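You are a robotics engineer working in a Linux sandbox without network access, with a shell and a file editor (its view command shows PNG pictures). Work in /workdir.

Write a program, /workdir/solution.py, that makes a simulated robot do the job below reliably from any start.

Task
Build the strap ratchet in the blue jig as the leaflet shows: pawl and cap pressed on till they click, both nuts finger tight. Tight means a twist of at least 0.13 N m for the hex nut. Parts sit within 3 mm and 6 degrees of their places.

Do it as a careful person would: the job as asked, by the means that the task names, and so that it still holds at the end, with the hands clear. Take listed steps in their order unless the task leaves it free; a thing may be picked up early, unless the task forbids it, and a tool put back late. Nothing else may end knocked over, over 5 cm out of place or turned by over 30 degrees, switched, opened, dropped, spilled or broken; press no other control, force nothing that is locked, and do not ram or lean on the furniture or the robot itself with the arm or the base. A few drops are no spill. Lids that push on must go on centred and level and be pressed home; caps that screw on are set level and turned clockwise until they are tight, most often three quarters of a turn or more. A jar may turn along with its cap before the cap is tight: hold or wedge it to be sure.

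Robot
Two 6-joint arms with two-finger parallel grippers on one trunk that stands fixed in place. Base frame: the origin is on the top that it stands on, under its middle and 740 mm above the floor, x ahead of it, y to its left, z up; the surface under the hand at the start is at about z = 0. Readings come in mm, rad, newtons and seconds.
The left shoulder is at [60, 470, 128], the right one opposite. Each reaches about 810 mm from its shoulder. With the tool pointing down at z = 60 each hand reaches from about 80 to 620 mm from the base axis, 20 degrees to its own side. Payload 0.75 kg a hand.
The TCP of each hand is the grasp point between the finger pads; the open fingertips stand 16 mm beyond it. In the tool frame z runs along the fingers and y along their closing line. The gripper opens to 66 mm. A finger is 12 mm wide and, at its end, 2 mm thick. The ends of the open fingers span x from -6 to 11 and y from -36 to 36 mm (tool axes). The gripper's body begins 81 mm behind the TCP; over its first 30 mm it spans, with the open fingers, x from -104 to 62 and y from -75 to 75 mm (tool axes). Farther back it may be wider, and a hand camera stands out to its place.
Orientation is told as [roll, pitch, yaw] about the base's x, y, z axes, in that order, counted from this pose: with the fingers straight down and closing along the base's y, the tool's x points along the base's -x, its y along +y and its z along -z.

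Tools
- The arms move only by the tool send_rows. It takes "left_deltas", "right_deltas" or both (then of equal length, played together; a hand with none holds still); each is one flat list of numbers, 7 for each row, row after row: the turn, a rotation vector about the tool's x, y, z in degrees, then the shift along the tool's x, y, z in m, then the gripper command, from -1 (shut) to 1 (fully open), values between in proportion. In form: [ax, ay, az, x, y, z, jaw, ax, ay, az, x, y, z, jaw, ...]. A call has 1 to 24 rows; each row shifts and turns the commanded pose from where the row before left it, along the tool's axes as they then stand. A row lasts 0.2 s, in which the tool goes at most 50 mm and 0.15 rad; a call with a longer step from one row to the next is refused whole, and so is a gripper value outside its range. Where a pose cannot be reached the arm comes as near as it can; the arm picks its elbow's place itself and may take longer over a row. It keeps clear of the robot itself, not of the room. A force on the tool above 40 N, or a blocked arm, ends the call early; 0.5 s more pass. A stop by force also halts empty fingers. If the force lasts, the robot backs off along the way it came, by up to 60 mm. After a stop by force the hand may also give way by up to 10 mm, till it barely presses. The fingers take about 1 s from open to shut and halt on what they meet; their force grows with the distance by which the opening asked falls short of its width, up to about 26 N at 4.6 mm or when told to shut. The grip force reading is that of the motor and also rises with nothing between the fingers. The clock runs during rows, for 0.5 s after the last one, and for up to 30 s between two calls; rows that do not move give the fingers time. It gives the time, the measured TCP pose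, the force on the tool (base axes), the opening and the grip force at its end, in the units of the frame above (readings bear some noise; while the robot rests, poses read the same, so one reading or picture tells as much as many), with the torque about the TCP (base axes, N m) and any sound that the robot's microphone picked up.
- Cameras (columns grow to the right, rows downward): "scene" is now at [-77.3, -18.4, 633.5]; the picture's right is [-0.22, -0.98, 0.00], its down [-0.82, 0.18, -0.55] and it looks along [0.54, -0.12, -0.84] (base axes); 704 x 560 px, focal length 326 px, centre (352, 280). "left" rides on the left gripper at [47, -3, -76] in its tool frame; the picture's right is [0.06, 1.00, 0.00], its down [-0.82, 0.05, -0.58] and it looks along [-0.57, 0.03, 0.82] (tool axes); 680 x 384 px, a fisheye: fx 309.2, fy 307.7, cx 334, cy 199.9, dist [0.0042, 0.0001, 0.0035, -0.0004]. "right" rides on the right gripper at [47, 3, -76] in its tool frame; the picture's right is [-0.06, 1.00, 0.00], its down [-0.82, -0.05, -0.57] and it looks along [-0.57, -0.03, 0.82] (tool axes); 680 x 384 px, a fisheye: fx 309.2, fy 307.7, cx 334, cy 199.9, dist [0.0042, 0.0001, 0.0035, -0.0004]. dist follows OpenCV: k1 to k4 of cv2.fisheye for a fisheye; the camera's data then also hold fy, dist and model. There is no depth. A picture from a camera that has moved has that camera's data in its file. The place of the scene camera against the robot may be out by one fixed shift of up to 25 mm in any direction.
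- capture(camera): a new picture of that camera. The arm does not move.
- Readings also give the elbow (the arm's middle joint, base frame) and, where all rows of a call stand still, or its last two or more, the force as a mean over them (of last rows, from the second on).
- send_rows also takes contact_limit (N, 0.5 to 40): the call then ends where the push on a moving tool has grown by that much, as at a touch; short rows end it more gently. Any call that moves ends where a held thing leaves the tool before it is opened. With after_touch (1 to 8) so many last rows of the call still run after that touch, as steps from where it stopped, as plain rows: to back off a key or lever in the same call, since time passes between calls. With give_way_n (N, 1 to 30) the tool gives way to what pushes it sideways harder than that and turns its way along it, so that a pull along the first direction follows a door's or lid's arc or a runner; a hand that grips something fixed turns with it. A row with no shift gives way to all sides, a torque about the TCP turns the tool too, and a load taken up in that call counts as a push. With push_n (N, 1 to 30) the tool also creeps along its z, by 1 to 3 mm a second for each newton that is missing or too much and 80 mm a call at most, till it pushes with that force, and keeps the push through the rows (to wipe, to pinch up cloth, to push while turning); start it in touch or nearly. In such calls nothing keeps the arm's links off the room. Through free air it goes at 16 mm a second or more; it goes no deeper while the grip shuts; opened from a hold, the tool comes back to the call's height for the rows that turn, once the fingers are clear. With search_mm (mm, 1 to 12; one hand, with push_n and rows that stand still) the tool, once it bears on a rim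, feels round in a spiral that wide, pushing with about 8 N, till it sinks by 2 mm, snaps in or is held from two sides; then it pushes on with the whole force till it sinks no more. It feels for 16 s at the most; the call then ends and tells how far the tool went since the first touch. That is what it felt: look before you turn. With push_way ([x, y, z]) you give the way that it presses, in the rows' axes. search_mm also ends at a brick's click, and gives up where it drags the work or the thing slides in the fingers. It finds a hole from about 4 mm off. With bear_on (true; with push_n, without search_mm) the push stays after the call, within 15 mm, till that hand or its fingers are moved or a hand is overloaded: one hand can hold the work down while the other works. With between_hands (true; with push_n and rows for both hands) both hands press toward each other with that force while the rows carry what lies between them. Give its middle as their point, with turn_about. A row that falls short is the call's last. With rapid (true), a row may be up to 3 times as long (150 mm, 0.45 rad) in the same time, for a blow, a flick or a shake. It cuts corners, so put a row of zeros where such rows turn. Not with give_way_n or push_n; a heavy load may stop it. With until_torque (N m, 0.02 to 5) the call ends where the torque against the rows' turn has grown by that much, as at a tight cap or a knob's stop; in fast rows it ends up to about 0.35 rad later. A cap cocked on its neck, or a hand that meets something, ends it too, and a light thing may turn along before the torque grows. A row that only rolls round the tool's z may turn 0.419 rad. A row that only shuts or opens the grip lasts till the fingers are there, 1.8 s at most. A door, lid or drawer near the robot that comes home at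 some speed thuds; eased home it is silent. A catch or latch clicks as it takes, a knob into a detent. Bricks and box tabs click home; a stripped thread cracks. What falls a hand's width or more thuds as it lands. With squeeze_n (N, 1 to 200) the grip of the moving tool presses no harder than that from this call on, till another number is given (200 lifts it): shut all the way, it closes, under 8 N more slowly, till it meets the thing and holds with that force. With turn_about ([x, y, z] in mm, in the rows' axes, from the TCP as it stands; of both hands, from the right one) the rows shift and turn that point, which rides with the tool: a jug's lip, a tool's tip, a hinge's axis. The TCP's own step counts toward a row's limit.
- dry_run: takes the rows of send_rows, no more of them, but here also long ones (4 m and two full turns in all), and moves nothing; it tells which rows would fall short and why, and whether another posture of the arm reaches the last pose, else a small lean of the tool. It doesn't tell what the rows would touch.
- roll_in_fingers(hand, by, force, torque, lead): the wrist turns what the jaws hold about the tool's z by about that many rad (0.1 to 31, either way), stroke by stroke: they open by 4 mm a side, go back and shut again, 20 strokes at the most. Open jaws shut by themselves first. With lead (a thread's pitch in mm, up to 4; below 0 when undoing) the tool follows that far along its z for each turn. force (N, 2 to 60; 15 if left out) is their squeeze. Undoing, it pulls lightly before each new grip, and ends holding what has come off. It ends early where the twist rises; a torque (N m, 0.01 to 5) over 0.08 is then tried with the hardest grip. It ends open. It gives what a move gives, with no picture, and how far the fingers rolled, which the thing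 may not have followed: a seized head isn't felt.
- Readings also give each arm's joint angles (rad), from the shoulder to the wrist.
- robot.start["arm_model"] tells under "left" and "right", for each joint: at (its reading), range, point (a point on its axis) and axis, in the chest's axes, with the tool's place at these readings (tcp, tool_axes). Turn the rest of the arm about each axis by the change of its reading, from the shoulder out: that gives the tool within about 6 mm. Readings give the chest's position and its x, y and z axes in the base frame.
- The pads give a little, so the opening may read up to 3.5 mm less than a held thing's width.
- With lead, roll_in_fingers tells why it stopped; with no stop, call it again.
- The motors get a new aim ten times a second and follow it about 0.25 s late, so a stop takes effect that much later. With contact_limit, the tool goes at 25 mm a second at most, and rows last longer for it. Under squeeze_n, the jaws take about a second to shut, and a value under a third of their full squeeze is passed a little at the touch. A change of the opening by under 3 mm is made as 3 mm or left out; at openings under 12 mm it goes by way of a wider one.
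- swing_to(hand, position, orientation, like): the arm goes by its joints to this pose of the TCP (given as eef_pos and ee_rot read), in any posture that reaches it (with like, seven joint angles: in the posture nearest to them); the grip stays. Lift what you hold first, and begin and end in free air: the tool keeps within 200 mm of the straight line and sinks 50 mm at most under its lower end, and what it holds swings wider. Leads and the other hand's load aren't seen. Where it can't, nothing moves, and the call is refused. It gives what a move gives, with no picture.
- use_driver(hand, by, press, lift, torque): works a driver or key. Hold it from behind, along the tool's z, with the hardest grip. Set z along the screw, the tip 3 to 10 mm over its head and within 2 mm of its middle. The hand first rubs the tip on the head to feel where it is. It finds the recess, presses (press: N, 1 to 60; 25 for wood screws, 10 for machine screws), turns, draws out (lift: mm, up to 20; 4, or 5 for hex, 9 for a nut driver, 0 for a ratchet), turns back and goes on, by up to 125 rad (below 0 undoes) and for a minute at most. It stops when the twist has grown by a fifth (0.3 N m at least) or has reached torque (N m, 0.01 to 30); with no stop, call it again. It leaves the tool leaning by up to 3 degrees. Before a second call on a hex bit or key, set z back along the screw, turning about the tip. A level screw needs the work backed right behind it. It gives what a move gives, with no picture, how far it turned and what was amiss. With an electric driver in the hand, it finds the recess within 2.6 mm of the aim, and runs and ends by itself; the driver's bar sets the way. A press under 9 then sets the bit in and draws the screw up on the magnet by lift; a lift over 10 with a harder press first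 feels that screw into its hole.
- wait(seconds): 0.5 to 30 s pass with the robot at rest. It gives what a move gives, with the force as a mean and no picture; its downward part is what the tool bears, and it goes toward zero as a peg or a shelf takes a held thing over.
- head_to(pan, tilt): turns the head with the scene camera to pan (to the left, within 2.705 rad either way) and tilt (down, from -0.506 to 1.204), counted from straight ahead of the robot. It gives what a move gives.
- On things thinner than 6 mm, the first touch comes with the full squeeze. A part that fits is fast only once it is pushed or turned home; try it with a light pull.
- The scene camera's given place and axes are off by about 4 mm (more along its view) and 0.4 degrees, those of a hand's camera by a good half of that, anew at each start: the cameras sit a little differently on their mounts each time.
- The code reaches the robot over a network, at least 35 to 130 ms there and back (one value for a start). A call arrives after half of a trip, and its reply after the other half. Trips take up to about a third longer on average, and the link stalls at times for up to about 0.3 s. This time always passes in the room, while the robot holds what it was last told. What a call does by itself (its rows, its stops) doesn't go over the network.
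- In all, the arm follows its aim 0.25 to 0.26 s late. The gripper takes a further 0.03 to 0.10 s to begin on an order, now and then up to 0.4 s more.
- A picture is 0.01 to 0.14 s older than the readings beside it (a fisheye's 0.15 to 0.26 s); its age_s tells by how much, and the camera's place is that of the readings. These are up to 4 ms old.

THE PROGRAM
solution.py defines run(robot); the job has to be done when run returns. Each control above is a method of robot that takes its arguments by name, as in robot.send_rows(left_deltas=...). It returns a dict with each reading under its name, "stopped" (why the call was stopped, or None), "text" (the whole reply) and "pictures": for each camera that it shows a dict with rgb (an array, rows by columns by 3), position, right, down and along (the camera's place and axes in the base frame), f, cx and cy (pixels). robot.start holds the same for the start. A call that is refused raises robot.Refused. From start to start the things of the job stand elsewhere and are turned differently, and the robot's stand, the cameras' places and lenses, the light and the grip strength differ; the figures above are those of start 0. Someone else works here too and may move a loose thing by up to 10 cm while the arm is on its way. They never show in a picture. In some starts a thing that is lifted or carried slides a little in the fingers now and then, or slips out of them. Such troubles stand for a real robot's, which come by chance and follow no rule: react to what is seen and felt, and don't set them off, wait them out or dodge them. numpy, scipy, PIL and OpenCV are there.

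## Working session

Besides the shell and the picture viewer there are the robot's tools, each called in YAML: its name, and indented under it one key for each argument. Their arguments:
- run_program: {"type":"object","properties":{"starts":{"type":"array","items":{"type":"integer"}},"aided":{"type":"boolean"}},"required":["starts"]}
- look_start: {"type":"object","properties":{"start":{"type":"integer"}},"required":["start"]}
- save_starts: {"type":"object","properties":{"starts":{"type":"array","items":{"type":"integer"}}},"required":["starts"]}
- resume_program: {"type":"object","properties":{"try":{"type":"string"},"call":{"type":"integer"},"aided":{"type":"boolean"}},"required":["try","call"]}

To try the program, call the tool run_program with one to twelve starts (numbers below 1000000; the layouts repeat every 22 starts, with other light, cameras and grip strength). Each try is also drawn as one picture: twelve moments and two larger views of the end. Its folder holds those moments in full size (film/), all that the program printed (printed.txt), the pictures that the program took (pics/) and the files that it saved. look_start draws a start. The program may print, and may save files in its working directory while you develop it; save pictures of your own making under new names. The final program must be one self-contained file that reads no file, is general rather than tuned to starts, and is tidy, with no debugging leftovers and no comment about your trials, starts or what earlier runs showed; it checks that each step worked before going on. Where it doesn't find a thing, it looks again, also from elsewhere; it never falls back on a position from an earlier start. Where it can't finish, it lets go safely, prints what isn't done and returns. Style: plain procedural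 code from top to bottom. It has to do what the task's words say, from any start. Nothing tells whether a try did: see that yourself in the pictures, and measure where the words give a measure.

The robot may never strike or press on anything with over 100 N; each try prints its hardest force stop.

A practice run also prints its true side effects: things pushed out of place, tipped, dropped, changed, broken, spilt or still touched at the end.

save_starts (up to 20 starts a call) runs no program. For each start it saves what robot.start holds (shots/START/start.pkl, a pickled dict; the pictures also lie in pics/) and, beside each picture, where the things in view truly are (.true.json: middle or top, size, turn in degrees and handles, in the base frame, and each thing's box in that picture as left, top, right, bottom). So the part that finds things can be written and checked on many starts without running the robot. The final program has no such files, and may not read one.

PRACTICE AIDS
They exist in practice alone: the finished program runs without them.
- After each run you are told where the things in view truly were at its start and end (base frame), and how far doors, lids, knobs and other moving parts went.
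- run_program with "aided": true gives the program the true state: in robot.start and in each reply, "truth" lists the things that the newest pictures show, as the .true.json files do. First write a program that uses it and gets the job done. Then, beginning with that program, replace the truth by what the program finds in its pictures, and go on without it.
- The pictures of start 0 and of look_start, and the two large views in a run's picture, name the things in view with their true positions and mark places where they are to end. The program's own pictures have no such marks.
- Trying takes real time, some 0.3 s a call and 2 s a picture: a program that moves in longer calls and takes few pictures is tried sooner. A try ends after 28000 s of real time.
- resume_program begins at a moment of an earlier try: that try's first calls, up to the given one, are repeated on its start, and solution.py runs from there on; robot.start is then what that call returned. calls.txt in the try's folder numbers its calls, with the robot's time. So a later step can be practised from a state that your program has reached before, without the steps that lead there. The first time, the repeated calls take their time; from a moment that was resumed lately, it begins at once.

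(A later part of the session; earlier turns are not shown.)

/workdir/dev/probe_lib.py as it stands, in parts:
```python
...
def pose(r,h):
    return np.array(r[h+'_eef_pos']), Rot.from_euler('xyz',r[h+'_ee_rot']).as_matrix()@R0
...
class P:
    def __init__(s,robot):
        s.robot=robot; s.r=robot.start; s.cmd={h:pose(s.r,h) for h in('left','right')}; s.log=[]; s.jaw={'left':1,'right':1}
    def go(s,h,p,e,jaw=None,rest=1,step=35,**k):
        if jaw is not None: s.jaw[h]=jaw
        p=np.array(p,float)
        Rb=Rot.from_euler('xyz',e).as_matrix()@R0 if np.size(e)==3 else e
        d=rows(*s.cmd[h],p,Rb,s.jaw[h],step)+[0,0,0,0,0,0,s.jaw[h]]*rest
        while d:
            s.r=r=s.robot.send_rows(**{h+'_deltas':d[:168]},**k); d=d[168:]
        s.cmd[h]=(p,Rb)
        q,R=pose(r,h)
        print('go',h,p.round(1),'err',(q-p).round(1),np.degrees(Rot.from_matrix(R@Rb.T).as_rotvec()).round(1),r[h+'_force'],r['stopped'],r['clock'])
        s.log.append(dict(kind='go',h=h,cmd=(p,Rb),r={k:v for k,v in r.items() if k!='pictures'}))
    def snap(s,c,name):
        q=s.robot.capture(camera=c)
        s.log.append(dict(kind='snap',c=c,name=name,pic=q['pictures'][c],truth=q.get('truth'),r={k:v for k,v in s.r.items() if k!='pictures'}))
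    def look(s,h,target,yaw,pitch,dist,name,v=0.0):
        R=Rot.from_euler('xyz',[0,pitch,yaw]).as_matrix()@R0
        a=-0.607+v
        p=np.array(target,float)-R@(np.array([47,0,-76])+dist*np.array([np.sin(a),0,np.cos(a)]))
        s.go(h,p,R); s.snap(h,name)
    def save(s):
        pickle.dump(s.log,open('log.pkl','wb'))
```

run_program:
  starts: [0]
  aided: true

```text
start 0: the program ran to its end; ended at 102 s after 80 calls; force stops 3, the hardest at 48 N; side effects: none; picture: runs/005_start0/film.png
truly, at the start (base frame, mm): slotted spool middle [380.0, -170.0, 49.0], turned -60.0 degrees; lower handle arm middle [314.0, 179.0, 67.0], turned -99.0 degrees; toothed wheel middle [273.0, -335.0, 23.0], turned -77.0 degrees; lower frame plate middle [239.0, 185.0, 59.0], turned -99.0 degrees; spacer sleeve middle [12.0, -147.0, 27.0], turned -35.0 degrees; handle grip middle [441.0, -263.0, 14.0], turned 101.0 degrees; upper frame plate middle [165.0, 196.0, 28.0], turned -99.0 degrees; toothed wheel middle [296.0, -432.0, 23.0], turned -77.0 degrees; upper handle arm middle [92.0, 213.0, 23.0], turned -99.0 degrees; locking pawl middle [130.0, -181.0, 7.0], turned 145.0 degrees; spool cap middle [291.0, -500.0, 16.0], turned 32.0 degrees; hex nut middle [343.0, -43.0, 6.0], turned 50.0 degrees; hex nut middle [340.0, -87.0, 6.0], turned -139.0 degrees; plate rest middle [205.0, 193.0, 11.0], turned -99.0 degrees; leaflet middle [519.0, -18.0, 133.0], turned -88.0 degrees; ratchet parts board middle [287.0, -393.0, 14.0], turned -77.0 degrees
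truly, at the end (base frame, mm): slotted spool middle [377.0, -171.0, 49.0], turned -73.0 degrees; lower handle arm middle [314.0, 179.0, 67.0], turned -99.0 degrees; toothed wheel middle [273.0, -335.0, 23.0], turned -77.0 degrees; lower frame plate middle [239.0, 185.0, 59.0], turned -99.0 degrees; spacer sleeve middle [12.0, -147.0, 27.0], turned -35.0 degrees; handle grip middle [441.0, -263.0, 14.0], turned 101.0 degrees; upper frame plate middle [165.0, 196.0, 28.0], turned -99.0 degrees; toothed wheel middle [296.0, -432.0, 23.0], turned -77.0 degrees; upper handle arm middle [92.0, 213.0, 23.0], turned -99.0 degrees; locking pawl middle [130.0, -181.0, 7.0], turned 145.0 degrees; spool cap middle [291.0, -500.0, 16.0], turned 32.0 degrees; hex nut middle [343.0, -43.0, 6.0], turned 50.0 degrees; hex nut middle [340.0, -87.0, 6.0], turned -139.0 degrees; plate rest middle [205.0, 193.0, 11.0], turned -99.0 degrees; ratchet parts board middle [287.0, -393.0, 14.0], turned -77.0 degrees
 [  1.   -2.6 -67.1] [5.9, 9.3, 4.3] stopped in row 5 (right hand): the force on the tool passed its limit at 40 N (the readings are from after the stop); the commanded pose is now the measured one 48.2
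go right [ 138.1 -192.1   43.3] err [ 97.1 202.    5.4] [ -0.1  -2.7 -68.5] [0.3, 8.1, 5.7] None 51.0
go right [ 150. -200.  150.] err [ 81.9 197.1  -6.4] [ -0.6  -3.2 -66.4] [0.9, -0.1, -6.0] None 52.9
go right [  15.7 -162.7   87.6] err [207.3 244.5  33.4] [  1.4  -2.7 -72. ] [-3.0, -8.3, -0.8] None 54.4
go right [ 200. -250.  200.] err [ -7.5 134.9  26.1] [  1.2  -2.6 -71.3] [3.9, 12.2, 2.5] None 56.9
go right [ 330. -400.  200.] err [-239.9  111.9   28.1] [  2.3  -2.6 -71.6] [2.9, 7.8, 3.7] None 59.3
go right [ 277.3 -500.    53.3] err [-249.6  222.7   83.2] [  2.8  -2.3 -71.8] [-0.3, 0.3, 4.9] None 60.9
go right [ 422.4 -263.    56. ] err [-131.1  -79.5   91.1] [  1.9  -1.9 -71.5] [-8.0, -2.1, -1.6] None 63.4
go right [ 330. -400.  200.] err [-200.9  103.4   80.2] [  1.3  -2.5 -71.4] [1.8, 0.6, -6.6] None 65.8
go left [314. 209. 220.] err [-2.5  4.3 -0.4] [-0.3  0.3  0.6] [-6.5, 6.3, -4.0] None 68.0
go left [313.5 179.1 157.3] err [-1.7  1.6 -0.4] [-0.2 -0.1  0.1] [-9.4, 6.7, -2.4] None 70.0
go left [284.6 224.9 160.4] err [ 0.3 -0.3 -6.9] [0.6 1.  0.8] [8.0, -7.1, 1.4] None 72.3
go left [318.1 206.2 168.6] err [-1.   1.7 -0.4] [-0.6  0.1  0.6] [-5.6, 8.8, -3.9] None 74.5
go left [239. 215. 220.] err [ 2.6 -0.4 -5. ] [0.6 0.4 0.2] [6.2, -7.9, 3.8] None 77.0
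go left [238.5 185.1 157.3] err [-1.6  2.2  1.1] [-0.1  0.   0. ] [-5.7, 6.2, -0.7] None 79.0
go left [209.6 230.9 160.4] err [ 0.  -0.7 -3.5] [0.5 0.6 0.8] [5.9, -7.8, 1.5] None 81.4
go left [243.1 212.2 168.6] err [-0.9  2.  -0.2] [-0.4  0.2  1. ] [-5.2, 9.2, -3.3] None 83.5
go left [165. 226. 220.] err [ 2.  -1.8 -3.5] [0.4 0.1 0.5] [4.1, -8.0, 2.3] None 86.1
go left [167.1 195.7 127.4] err [-0.2 -0.5  3.1] [-0.7 -0.4 -0.1] [0.0, -1.8, 4.4] None 88.1
go left [135.6 241.9 155.4] err [ 0.1 -1.9 -2.5] [0.7 0.  0.7] [3.1, -7.8, 1.4] None 90.5
go left [169.1 223.2 163.6] err [-1.7  0.6  0.7] [-0.4 -0.1  0.7] [-2.9, 8.3, -3.3] None 92.6
go left [ 92. 243. 220.] err [ 0.9 -3.5 -2. ] [ 0.2 -0.2  0.2] [2.7, -9.3, 3.1] None 95.1
go left [ 94.1 212.7 127.4] err [-0.  -2.1  3.4] [-0.6 -0.6 -0.2] [-0.7, -0.8, 5.0] None 97.2
go left [ 62.6 258.9 155.4] err [-0.4 -3.6 -2.1] [-0.  -0.5  0.9] [0.9, -8.8, 0.1] None 99.5
go left [ 96.1 240.2 163.6] err [-1.1 -0.3 -0.7] [-0.6 -0.2  0.4] [-2.1, 7.4, -3.9] None 101.7
```

```bash
cd /workdir/runs/005_start0; head -26 printed.txt | cut -c1-250; cat > /workdir/dev/mont.py <<'E'
import sys,pickle
from PIL import Image,ImageDraw
L=[l for l in pickle.load(open(sys.argv[1],'rb')) if l['kind']=='snap']
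D={l['name']:l for l in L}
names=sys.argv[3:] or list(D)
c=int(sys.argv[2])
W=Image.new('RGB',(680*c,384*((len(names)+c-1)//c)))
for k,n in enumerate(names):
    im=Image.fromarray(D[n]['pic']['rgb']); ImageDraw.Draw(im).text((5,5),n,fill='yellow'); W.paste(im,((k%c)*680,(k//c)*384))
W.save('/tmp/m.png')
E
python3 /workdir/dev/mont.py log.pkl 3 jig0 jig1 jig2 jig3 jig4 jig5 jigH wheel0 wheel1 spool0 spool1 spool2
```

```text
go left [250. 330. 260.] err [ 0.6 -0.3 -0.5] [-0.3  0.1  0.1] [6.8, -6.0, 4.3] None 2.2
go right [ 300. -200.  230.] err [ 2.   1.7 -5.8] [-0.8  0.7 -0.2] [9.3, 9.1, 4.2] None 3.4
go right [253.2 -80.  121. ] err [ 1.3 -2.4  2.7] [-0.2 -0.7 -0.1] [-5.6, -11.9, -1.6] None 5.2
go right [280.  -80.  109.8] err [-0.7 -1.1  2.8] [ 0.2 -0.7  0.1] [-10.0, -11.2, -2.3] None 6.6
go right [255.8 -86.3 121. ] err [  2.6   0.1 -11.6] [-1.6  0.7 -0.4] [9.0, 15.0, 0.8] None 8.9
go right [ 262.  -130.1  131.4] err [-0.4  1.1 -7.7] [-1.5  0.4 -0.2] [7.0, 11.4, 0.2] None 11.3
go right [262.  -84.1  91.4] err [ 1.3 -1.2  2.4] [ 0.2 -0.5  0.2] [-5.3, -12.6, -1.8] None 12.8
go right [242.8 -80.   68.6] err [  1.9  -1.1 -10.2] [-1.6  0.3  0.1] [7.1, 12.3, -1.0] None 16.4
go right [253.8 -80.   46.2] err [0.2 2.3 6.2] [ 0.4 -0.6  0.1] [-0.2, 1.5, 4.5] None 17.5
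go right [ 275.9 -190.    52. ] err [-16.4  79.3 -14.3] [  0.8 -10.1  -1.6] [-2.5, -2.5, -1.7] stopped in row 4 (right hand): the force on the tool passed its limit at 48 N (the readings are from after the stop); the commanded pose is now the measure
go right [ 273.  -202.6   60.1] err [ -3.2  99.3 -21.2] [  0.1  -0.9 -65.1] [-1.3, -0.7, -0.4] stopped in row 7 (right hand): the force on the tool passed its limit at 41 N (the readings are from after the stop); the commanded pose is now the measure
go right [ 300. -250.  200.] err [-62.9 102.6 -30.1] [ -1.5  -0.4 -65.2] [-0.2, 1.0, -6.0] None 24.4
go right [ 269.8 -335.    58.8] err [-120.1  181.   -16.2] [  0.6  -0.6 -65.8] [2.8, 0.8, 3.5] None 26.2
go right [ 263.5 -344.8   56.3] err [-125.3  190.   -18.8] [  0.9  -0.1 -65.9] [-1.5, -9.3, -0.4] None 28.6
go right [ 300. -300.  200.] err [-109.   130.8  -28.5] [ -1.1  -0.8 -65.1] [0.2, 3.2, -4.0] None 30.5
go right [ 377.1 -171.6  133.8] err [-37.3 -14.3 -16.3] [  0.5  -0.3 -65.4] [-7.2, -5.4, -0.8] None 32.3
go right [ 336.8 -193.6  124.1] err [-30.9  36.6 -23.8] [ -0.3  -0.1 -65.5] [5.1, 7.9, -0.1] None 34.1
go right [ 380.  -219.3  124.1] err [-81.4  12.6 -25.4] [ -1.1  -0.3 -65.4] [7.2, 9.9, -0.1] None 36.8
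go right [ 300. -150.  200.] err [ 27.8  41.8 -17.6] [  0.4  -0.5 -65.1] [-7.6, -11.1, -4.7] None 39.2
go right [331.5 -74.8  43.3] err [ 76.2 -27.1 -12.4] [  0.4  -0.2 -65.5] [-11.2, -9.4, 4.1] None 41.2
go right [337.8 -65.   45.8] err [ 85.3 -35.4  -6.6] [  1.1  -0.2 -65.1] [10.6, 7.6, 15.8] None 43.5
go right [ 200. -150.  150.] err [ 86.2 133.1 -32.3] [ -1.4  -0.5 -65.7] [-1.4, -4.6, -5.2] None 46.5
go right [ 128.8 -184.    45.8] err [115.7 208.    8.8] [  1.   -2.6 -67.1] [5.9, 9.3, 4.3] stopped in row 5 (right hand): the force on the tool passed its limit at 40 N (the readings are from after the stop); the commanded pose is now the measured o
go right [ 138.1 -192.1   43.3] err [ 97.1 202.    5.4] [ -0.1  -2.7 -68.5] [0.3, 8.1, 5.7] None 51.0
go right [ 150. -200.  150.] err [ 81.9 197.1  -6.4] [ -0.6  -3.2 -66.4] [0.9, -0.1, -6.0] None 52.9
go right [  15.7 -162.7   87.6] err [207.3 244.5  33.4] [  1.4  -2.7 -72. ] [-3.0, -8.3, -0.8] None 54.4
```

View /tmp/m.png

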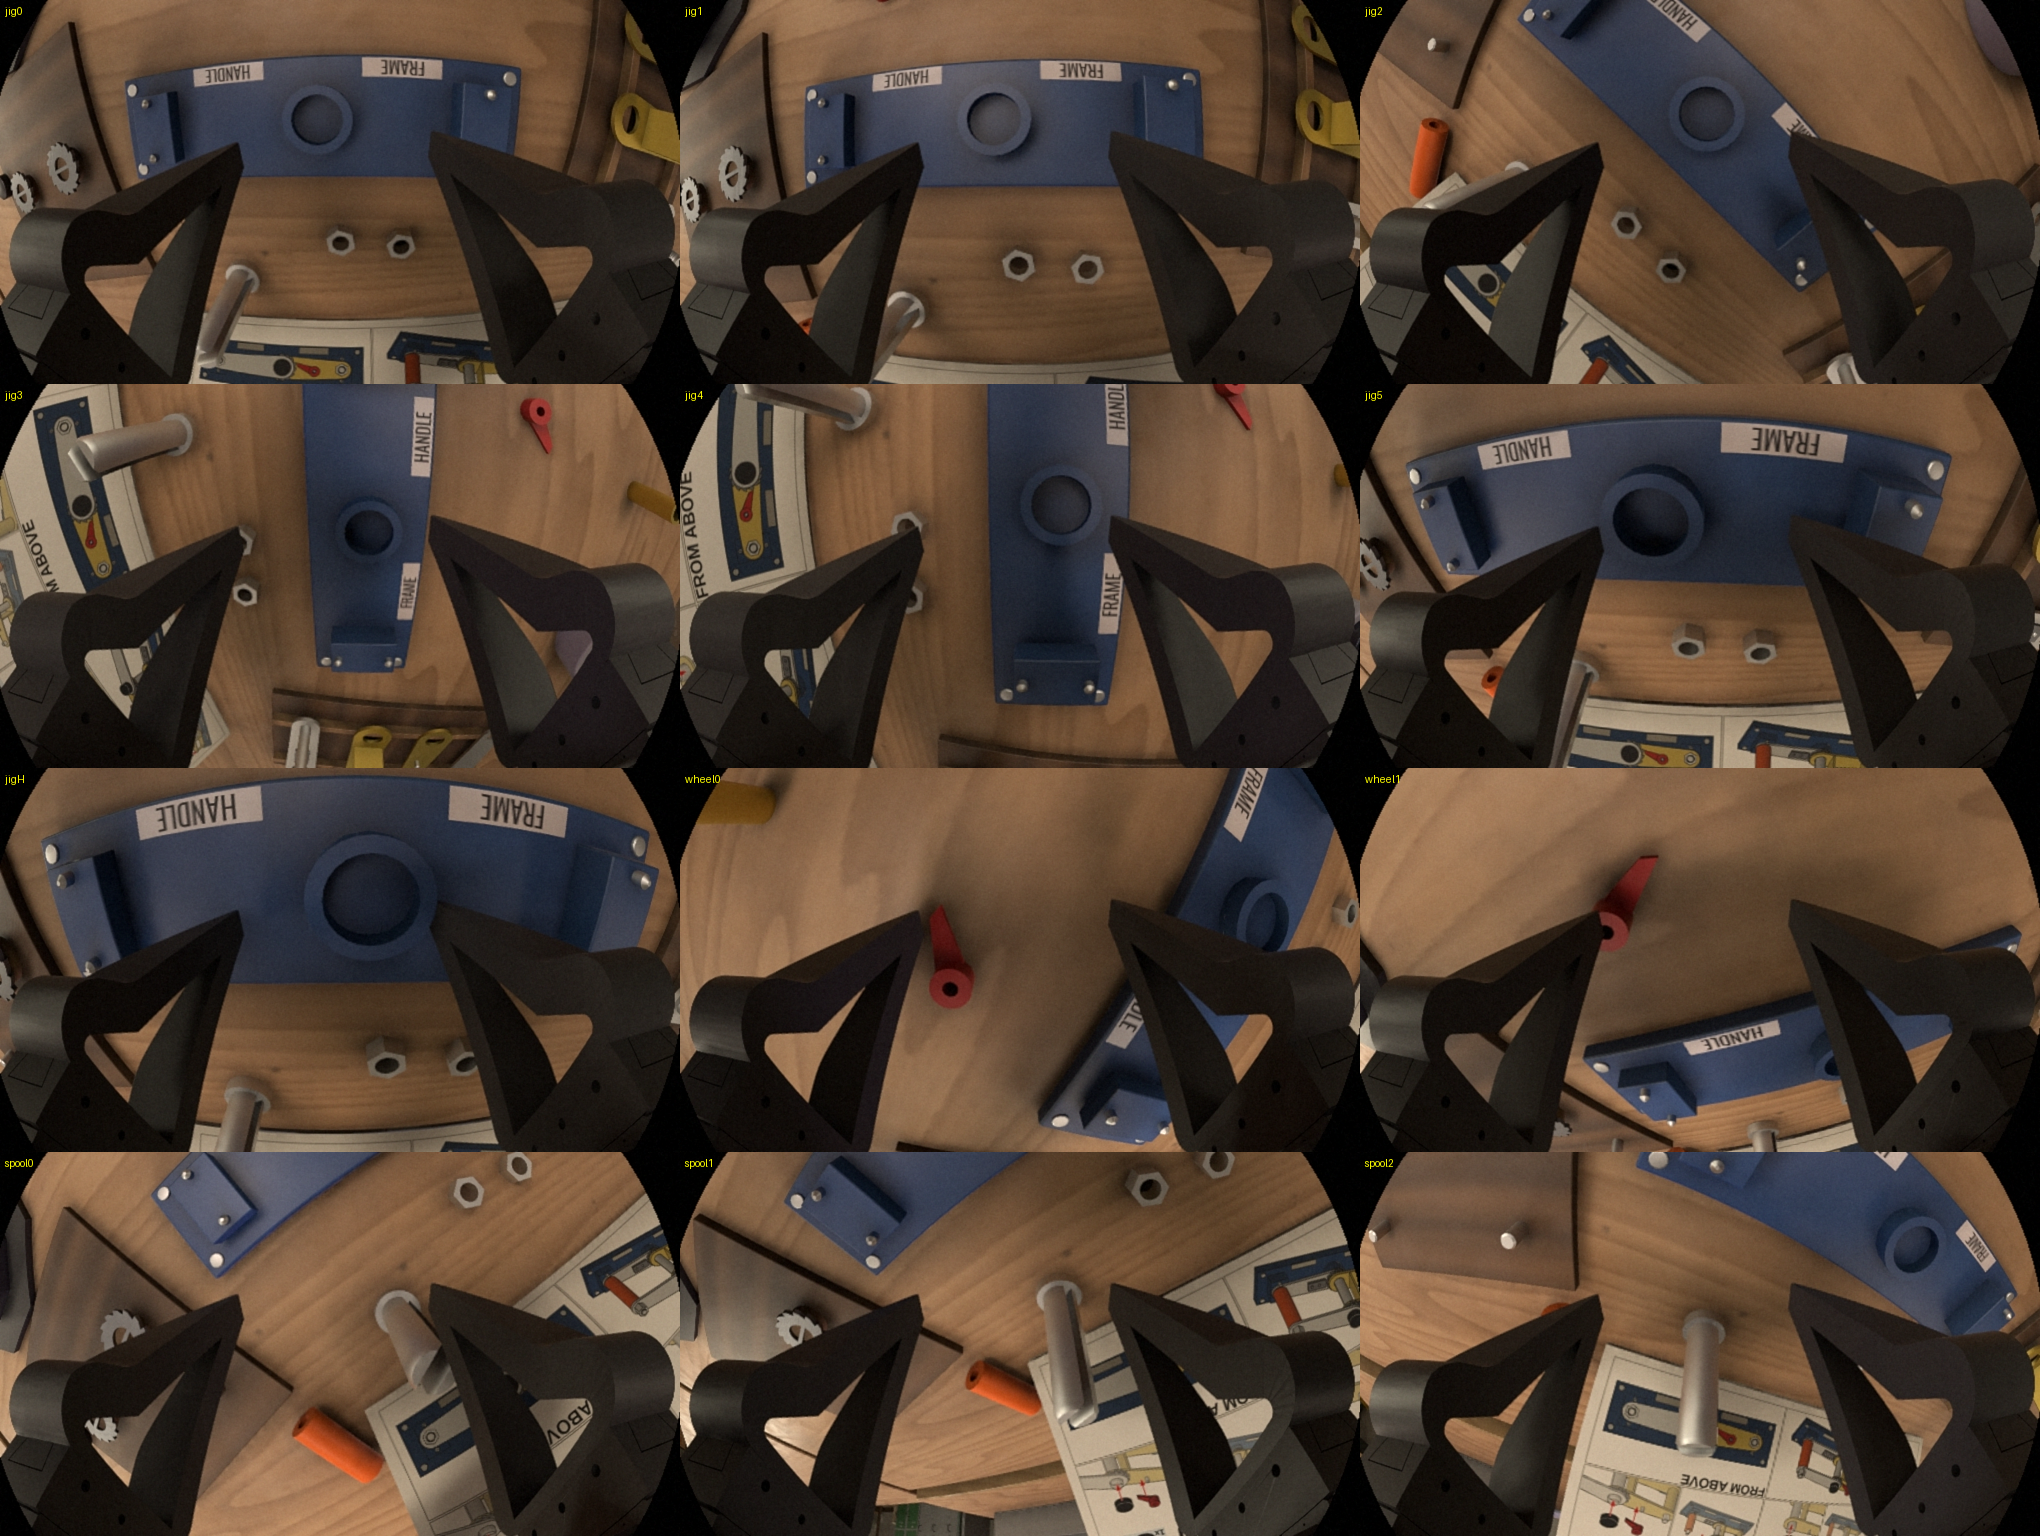

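```bash
cd /workdir/runs/005_start0; python3 /workdir/dev/mont.py log.pkl 2 lha0 lha1 lfp0 lfp1 ufp0 ufp2 uha0 uha2
```

```text
(no output)
```

View /tmp/m.png

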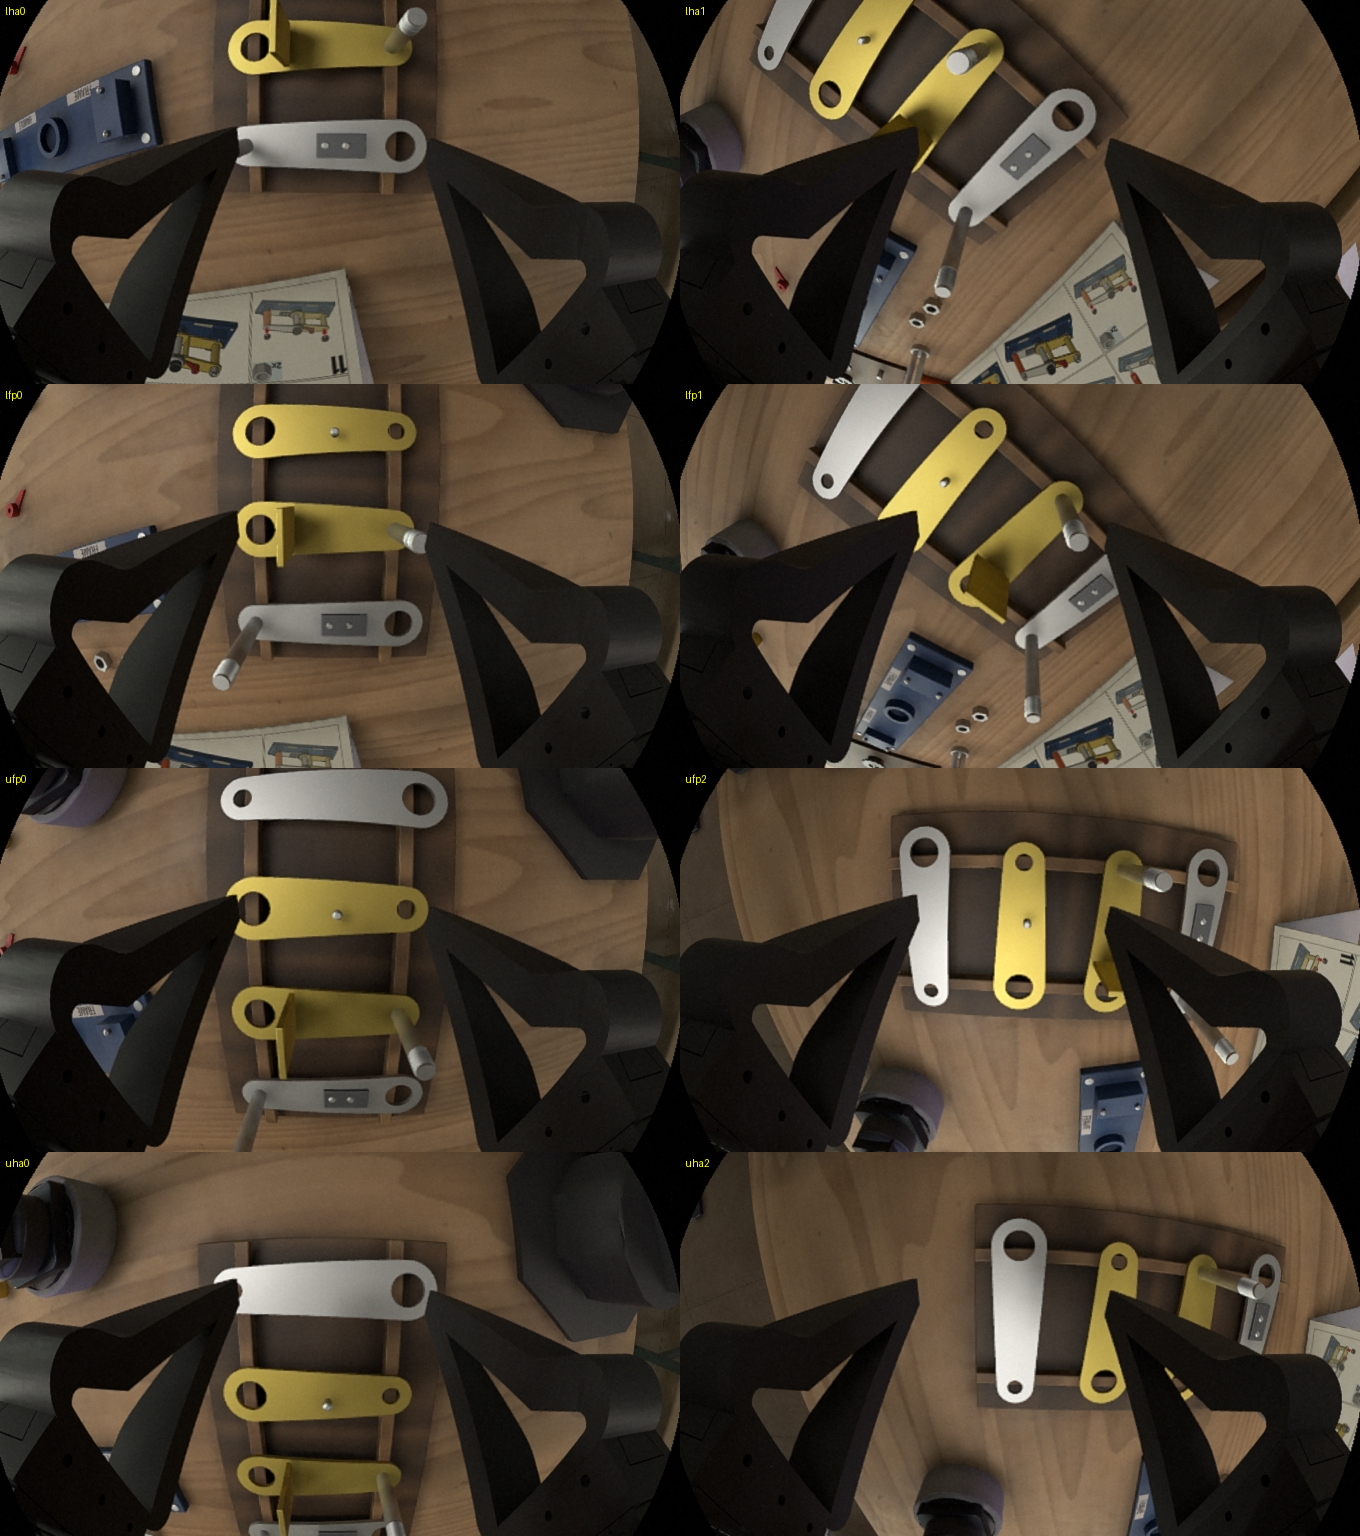

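```bash
cd /workdir; cat > dev/jigs.py <<'E'
import pickle,numpy as np,cv2,json
for s in range(22):
    d=pickle.load(open(f'shots/{s}/start.pkl','rb')); c=d['pictures']['scene']
    xs=np.arange(100,520,2.);ys=np.arange(-400,400,2.)
    X,Y=np.meshgrid(xs,ys,indexing='ij'); P=np.stack([X,Y,0*X+12],-1)-c['position']
    z=P@c['along']; u=c['cx']+c['f']*(P@c['right'])/z; v=c['cy']+c['f']*(P@c['down'])/z
    im=cv2.remap(c['rgb'],u.astype('f'),v.astype('f'),cv2.INTER_LINEAR).astype(float)
    m=((im[...,2]>1.3*im[...,0])&(im[...,2]>im[...,1]*1.1)&(im[...,1]>im[...,0]*1.1)).astype('uint8')
    n,l,st,ce=cv2.connectedComponentsWithStats(m); k=1+np.argmax(st[1:,4])
    pts=np.stack([X[l==k],Y[l==k]],1).astype('f'); (cx,cy),(w,h),a=cv2.minAreaRect(pts)
    if w<h: w,h,a=h,w,a+90
    a=a%180-180; e=np.array([np.cos(np.radians(a)),np.sin(np.radians(a))])
    C=np.array([cx,cy]); L=np.array([60,470]);R=np.array([60,-470]); f=lambda p,S:int(np.linalg.norm(p-S))
    T=json.load(open(f'shots/{s}/pics/000_scene.true.json'))['things']
    far=[(t['name'][:6],f(np.array(t['centre'][:2]),L),f(np.array(t['centre'][:2]),R)) for t in T if t['name'].split()[-1] in('spool','sleeve','grip','pawl','cap','nut')]
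    print(s,C.round(),round(w),round(h),round(a),'L frame/mid/handle',f(C-100*e,L),f(C,L),f(C+115*e,L),'R',f(C-100*e,R),f(C,R),f(C+115*e,R),[x for x in far if x[2]>560 or x[2]<240])
E
python3 dev/jigs.py
```

```text
0 [241. -94.] 280 78 -90 L frame/mid/handle 498 592 702 R 509 417 317 [('spool ', 997, 232)]
1 [286.  84.] 276 76 -91 L frame/mid/handle 364 446 548 R 692 598 493 [('hex nu', 378, 590)]
2 [359.  44.] 280 82 -90 L frame/mid/handle 442 520 618 R 682 594 498 [('handle', 725, 568)]
3 [357.  84.] 280 82 -91 L frame/mid/handle 413 486 581 R 719 628 529 [('spacer', 585, 587), ('lockin', 406, 595), ('hex nu', 564, 711)]
4 [364. -19.] 278 80 -90 L frame/mid/handle 493 575 676 R 629 543 453 [('slotte', 870, 158), ('spacer', 892, 226), ('handle', 771, 205), ('spool ', 724, 561)]
5 [344. 110.] 276 78 -91 L frame/mid/handle 385 458 552 R 737 645 544 [('spacer', 424, 598), ('handle', 682, 586), ('spool ', 612, 614), ('hex nu', 876, 606)]
6 [354. -11.] 274 78 -91 L frame/mid/handle 481 563 664 R 632 545 451 [('slotte', 575, 655)]
7 [331. 109.] 278 76 -91 L frame/mid/handle 376 451 547 R 731 639 536 [('lockin', 410, 620)]
8 [ 365. -119.] 278 82 -90 L frame/mid/handle 576 663 767 R 544 465 385 [('lockin', 743, 197), ('hex nu', 681, 572), ('hex nu', 832, 227)]
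9 [327.  -1.] 274 76 -90 L frame/mid/handle 457 541 643 R 628 539 442 [('handle', 813, 141), ('spool ', 951, 166)]
10 [312. -42.] 276 78 -89 L frame/mid/handle 482 570 676 R 584 496 402 [('spacer', 820, 136)]
11 [359. -14.] 280 82 -90 L frame/mid/handle 486 568 669 R 631 545 453 [('slotte', 805, 139), ('handle', 653, 585), ('spool ', 943, 172)]
12 [330.  32.] 272 76 -90 L frame/mid/handle 432 514 615 R 659 570 471 [('spacer', 637, 614), ('hex nu', 680, 562)]
13 [337.  34.] 280 78 -90 L frame/mid/handle 435 516 616 R 664 575 477 [('spool ', 817, 138), ('hex nu', 600, 641)]
14 [319.  98.] 276 78 -90 L frame/mid/handle 375 453 551 R 716 624 521 [('spacer', 351, 648), ('handle', 754, 586), ('spool ', 883, 598), ('hex nu', 416, 569)]
15 [286. -41.] 278 80 -90 L frame/mid/handle 469 558 665 R 575 484 386 [('slotte', 763, 177)]
16 [283. -46.] 276 74 -90 L frame/mid/handle 472 562 669 R 569 479 381 [('slotte', 752, 189), ('spacer', 869, 173)]
17 [352. -12.] 272 78 -91 L frame/mid/handle 481 563 664 R 630 543 449 [('slotte', 637, 570), ('handle', 873, 138), ('spool ', 801, 187), ('hex nu', 605, 617)]
18 [350. -92.] 272 75 -91 L frame/mid/handle 545 632 735 R 559 476 390 []
19 [335. 109.] 278 78 -90 L frame/mid/handle 379 453 549 R 732 640 539 [('lockin', 585, 703)]
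20 [352.  12.] 276 80 -90 L frame/mid/handle 461 543 643 R 651 563 468 [('spacer', 545, 685), ('handle', 778, 562), ('lockin', 643, 602), ('hex nu', 903, 568)]
21 [357. 102.] 281 80 -91 L frame/mid/handle 401 473 566 R 735 644 544 [('spacer', 566, 652), ('handle', 958, 594), ('spool ', 839, 159), ('hex nu', 646, 645)]
```

```bash
cd /workdir && python3 - <<'E'
s=open('dev/probe_lib.py').read()
s=s.replace("""        s.cmd[h]=(p,Rb)
""","""        s.cmd[h]=pose(r,h) if r['stopped'] else (p,Rb)
""").replace("d=d[168:]\n","d=[] if r['stopped'] else d[168:]\n")
s=s.replace("""        print('go',""","""        if s.verbose or r['stopped'] or np.linalg.norm(q-p)>15: print('go',""").replace("s.log=[];","s.log=[]; s.verbose=False;")
s=s.replace("""        s.go(h,p,R); s.snap(h,name)""","""        c,Rc=s.cmd[h]
        if np.linalg.norm((c-p)[:2])>45:
            z=max(c[2],p[2],150)
            s.go(h,[c[0],c[1],z],Rc,rest=0); s.go(h,[p[0],p[1],z],R,rest=0)
        s.go(h,p,R); s.snap(h,name)""")
open('dev/probe_lib.py','w').write(s)
E
cat dev/probe_lib.py > solution.py; cat >> solution.py <<'E'
def run(robot):
    p=P(robot)
    p.go('left',[250,330,260],[0,0,0])
    p.go('right',[300,-250,230],[0,0,0])
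    p.look('right',[273,-335,23],0,0.45,122,'wheel0',0.05)
    p.look('right',[273,-335,23],0.8,0,125,'wheel1',0.05)
    p.look('right',[273,-335,23],0.4,-0.4,130,'wheel2',0.15)
    p.look('right',[380,-170,98],0.5,0.45,118,'spool0',0.05)
    p.look('right',[380,-170,98],1.3,0.,122,'spool1',0.05)
    p.look('right',[380,-170,70],0.5,-0.6,140,'spool2',0.1)
    p.look('right',[343,-43,10],1.0,0,125,'nut0',0.05)
    p.look('right',[343,-43,10],0.6,0.2,122,'nut1',0.05)
    p.look('right',[130,-181,10],1.2,0.45,122,'pawl0',0.05)
    p.look('right',[130,-181,10],2.2,0,125,'pawl1',0.05)
    p.look('right',[130,-181,10],0.9,-0.35,130,'pawl2',0.15)
    p.look('right',[12,-147,50],1.8,0.3,122,'sleeve0',0.05)
    p.look('right',[12,-147,40],1.8,-0.4,135,'sleeve1',0.1)
    p.go('right',[100,-200,200],[0,0,1.3])
    p.go('right',[300,-300,200],[0,0,0.5])
    p.look('right',[291,-500,20],0,0.1,122,'cap0',0.05)
    p.look('right',[291,-500,20],-0.5,-0.35,130,'cap1',0.15)
    p.look('right',[441,-263,14],0.2,0,135,'grip0',0.05)
    p.look('right',[441,-263,14],1.5,0.2,135,'grip1',0.05)
    p.go('right',[350,-250,200],[0,0,0.5])
    p.go('right',[380,-130,150],[0,-0.5,0])
    for n,t in (('leafA',[415,-90,100]),('leafB',[440,-110,200]),('leafC',[425,-170,130]),('leafD',[460,-100,225])):
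        p.go('right',t,[0,-0.4,0]); p.snap('right',n)
    p.go('right',[300,-130,230],[0,0,0])
    p.go('right',[230,-90,200],[0,0,0])
    p.go('left',[230,80,250],[0,-0.9,-1.57]); p.snap('left','g0')
    p.go('right',[230,-90,200],[0,0,1.57]); p.snap('left','g1')
    p.go('right',[230,-90,200],[0,0,1.57],jaw=-1,rest=6); p.snap('left','g2'); p.snap('right','shut'); print(p.r['right_width'])
    p.go('right',[230,-90,200],[0,0,0],jaw=-0.3,rest=6); p.snap('left','g3'); p.snap('right','part'); print(p.r['right_width'])
    p.save()
E
```

```text
(no output)
```

run_program:
  starts: [0]
  aided: true

```text
start 0: the program ran to its end; ended at 95 s after 74 calls; force stops 0; side effects: none; picture: runs/006_start0/film.png
truly, at the start (base frame, mm): slotted spool middle [380.0, -170.0, 49.0], turned -60.0 degrees; lower handle arm middle [314.0, 179.0, 67.0], turned -99.0 degrees; toothed wheel middle [273.0, -335.0, 23.0], turned -77.0 degrees; lower frame plate middle [239.0, 185.0, 59.0], turned -99.0 degrees; spacer sleeve middle [12.0, -147.0, 27.0], turned -35.0 degrees; handle grip middle [441.0, -263.0, 14.0], turned 101.0 degrees; upper frame plate middle [165.0, 196.0, 28.0], turned -99.0 degrees; toothed wheel middle [296.0, -432.0, 23.0], turned -77.0 degrees; upper handle arm middle [92.0, 213.0, 23.0], turned -99.0 degrees; locking pawl middle [130.0, -181.0, 7.0], turned 145.0 degrees; spool cap middle [291.0, -500.0, 16.0], turned 32.0 degrees; hex nut middle [343.0, -43.0, 6.0], turned 50.0 degrees; hex nut middle [340.0, -87.0, 6.0], turned -139.0 degrees; plate rest middle [205.0, 193.0, 11.0], turned -99.0 degrees; leaflet middle [519.0, -18.0, 133.0], turned -88.0 degrees; ratchet parts board middle [287.0, -393.0, 14.0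], turned -77.0 degrees
truly, at the end (base frame, mm): slotted spool middle [380.0, -170.0, 49.0], turned -60.0 degrees; lower handle arm middle [314.0, 179.0, 67.0], turned -99.0 degrees; toothed wheel middle [273.0, -335.0, 23.0], turned -77.0 degrees; lower frame plate middle [239.0, 185.0, 59.0], turned -99.0 degrees; spacer sleeve middle [12.0, -147.0, 27.0], turned -35.0 degrees; handle grip middle [441.0, -263.0, 14.0], turned 101.0 degrees; upper frame plate middle [165.0, 196.0, 28.0], turned -99.0 degrees; toothed wheel middle [296.0, -432.0, 23.0], turned -77.0 degrees; upper handle arm middle [92.0, 213.0, 23.0], turned -99.0 degrees; locking pawl middle [130.0, -181.0, 7.0], turned 145.0 degrees; spool cap middle [291.0, -500.0, 16.0], turned 32.0 degrees; hex nut middle [343.0, -43.0, 6.0], turned 50.0 degrees; hex nut middle [340.0, -87.0, 6.0], turned -139.0 degrees; plate rest middle [205.0, 193.0, 11.0], turned -99.0 degrees; leaflet middle [519.0, -18.0, 133.0], turned -88.0 degrees; ratchet parts board middle [287.0, -393.0, 14.0], turned -77.0 degrees
go right [333.4 -49.6 150. ] err [  1.4   0.1 -16. ] [-1.6  0.6  0.2] [-2.8, -3.5, -4.8] None 29.6
go right [  13.9 -155.3   81.5] err [ 1.9  1.5 56. ] [ 0.4 -0.9 -0.4] [0.1, 1.9, 4.2] None 44.1
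go right [  19.6 -179.6   71.5] err [ 1.1  0.3 48.3] [-1.  -0.9 -0.1] [-1.3, 10.6, 0.5] None 46.4
go right [ 100. -200.  200.] err [-1.5 -1.6 51.8] [ 0.1 -0.6  0.2] [-1.0, -7.6, -7.0] None 48.3
go right [ 300. -300.  200.] err [-2.9 -1.  54.5] [-0.  -0.2  0.2] [-6.8, -4.3, -5.2] None 50.5
go right [ 300. -300.  200.] err [-2.7 -1.  54.7] [-0.  -0.2  0.2] [-6.8, -5.5, -5.6] None 51.4
go right [ 276.3 -500.   200. ] err [ 3.8  2.6 52. ] [0.7 0.1 0.1] [9.1, -1.5, 3.6] None 53.2
go right [ 276.3 -500.    49.2] err [ 1.1  2.1 56.9] [ 0.6 -0.8 -0.1] [0.0, 0.2, 5.5] None 55.0
go right [ 270.2 -488.6   54.6] err [ 0.2  1.5 52.6] [ 1.   0.4 -0.3] [9.2, -0.7, 2.2] None 57.1
go right [ 270.2 -488.6  150. ] err [-1.9  0.8 46.3] [ 0.8  0.6 -0.4] [2.8, -1.4, -5.8] None 58.5
go right [ 417.1 -267.8  150. ] err [-1.9 -2.6 54.8] [ 0.2 -0.5 -0.7] [-9.7, -5.8, -4.5] None 60.7
go right [ 417.1 -267.8   52.6] err [ 1.5  1.2 60.3] [ 0.3 -0.8 -0.3] [1.5, 0.4, 5.0] None 62.1
go right [ 439.9 -279.2   56.7] err [-1.  -0.2 55.7] [ 0.3 -0.4 -0.4] [-10.1, -6.9, -2.6] None 65.3
go right [ 350. -250.  200.] err [ 3.8  0.4 43.3] [-1.   1.2  0.1] [1.1, -0.3, -6.7] None 67.8
go right [ 380. -130.  150.] err [-1.7 -2.7 55.6] [-0.1  0.1 -0.1] [-6.9, -9.7, -2.3] None 69.9
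go right [415. -90. 100.] err [-1.4 -0.4 56.1] [ 0.  -0.4  0. ] [-7.5, -10.8, -3.7] None 71.4
go right [ 440. -110.  200.] err [-1.7 -0.5 56. ] [ 0.  -0.4  0. ] [-11.2, -13.3, -9.2] None 72.9
go right [ 425. -170.  130.] err [ 0.1  2.8 42.3] [-1.2  1.   0.1] [10.4, 10.9, 1.9] None 74.5
go right [ 460. -100.  225.] err [ 0.2 -0.8 56.4] [ 0.1 -0.2 -0.2] [-13.3, -16.6, -11.4] None 76.2
go right [ 300. -130.  230.] err [ 4.5  4.9 45.6] [-1.3  0.  -0.1] [10.0, 14.2, 6.2] None 78.1
go right [230. -90. 200.] err [ 2.8  3.5 43.8] [-1.6  0.  -0.1] [6.7, 13.3, 6.7] None 79.6
go right [230. -90. 200.] err [ 1.8  3.7 44.4] [-1.4  0.  -0.3] [2.8, 4.5, -2.0] None 86.7
go right [230. -90. 200.] err [ 1.8  3.4 45.1] [-1.4  0.  -0.2] [1.2, 2.7, -1.2] None 89.7
0.0
go right [230. -90. 200.] err [ 1.6  3.  45.6] [-1.4 -0.1  0.1] [4.1, 9.3, 4.1] None 94.3
23.0
```

```bash
cd /workdir/runs/006_start0; python3 - <<'E'
import pickle
L=pickle.load(open('log.pkl','rb'))
for l in L:
    if l['kind']=='go':
        t=[x for x in l['r']['text'].split('\n') if not x.startswith(('left','right','clock','chest','head'))]
        if t: print(l['r']['clock'],t,[k for k in l['r'] if not k.startswith(('left','right'))])
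E
python3 - <<'E'
import pickle
from PIL import Image,ImageDraw
D={l['name']:l for l in pickle.load(open('log.pkl','rb')) if l['kind']=='snap'}
names='wheel0 wheel1 wheel2 spool0 spool1 spool2 nut0 nut1 pawl0 pawl1 pawl2 sleeve0 cap0 cap1 grip0'.split()
W=Image.new('RGB',(400*5,400*3))
for k,n in enumerate(names):
    im=Image.fromarray(D[n]['pic']['rgb']).crop((234,70,434,270)).resize((400,400),Image.LANCZOS); ImageDraw.Draw(im).text((5,5),n,fill='yellow'); W.paste(im,((k%5)*400,(k//5)*400))
W.save('/tmp/m1.png')
E
python3 /workdir/dev/mont.py log.pkl 2 g0 g1 g2 g3 shut part
```

```text
(no output)
```

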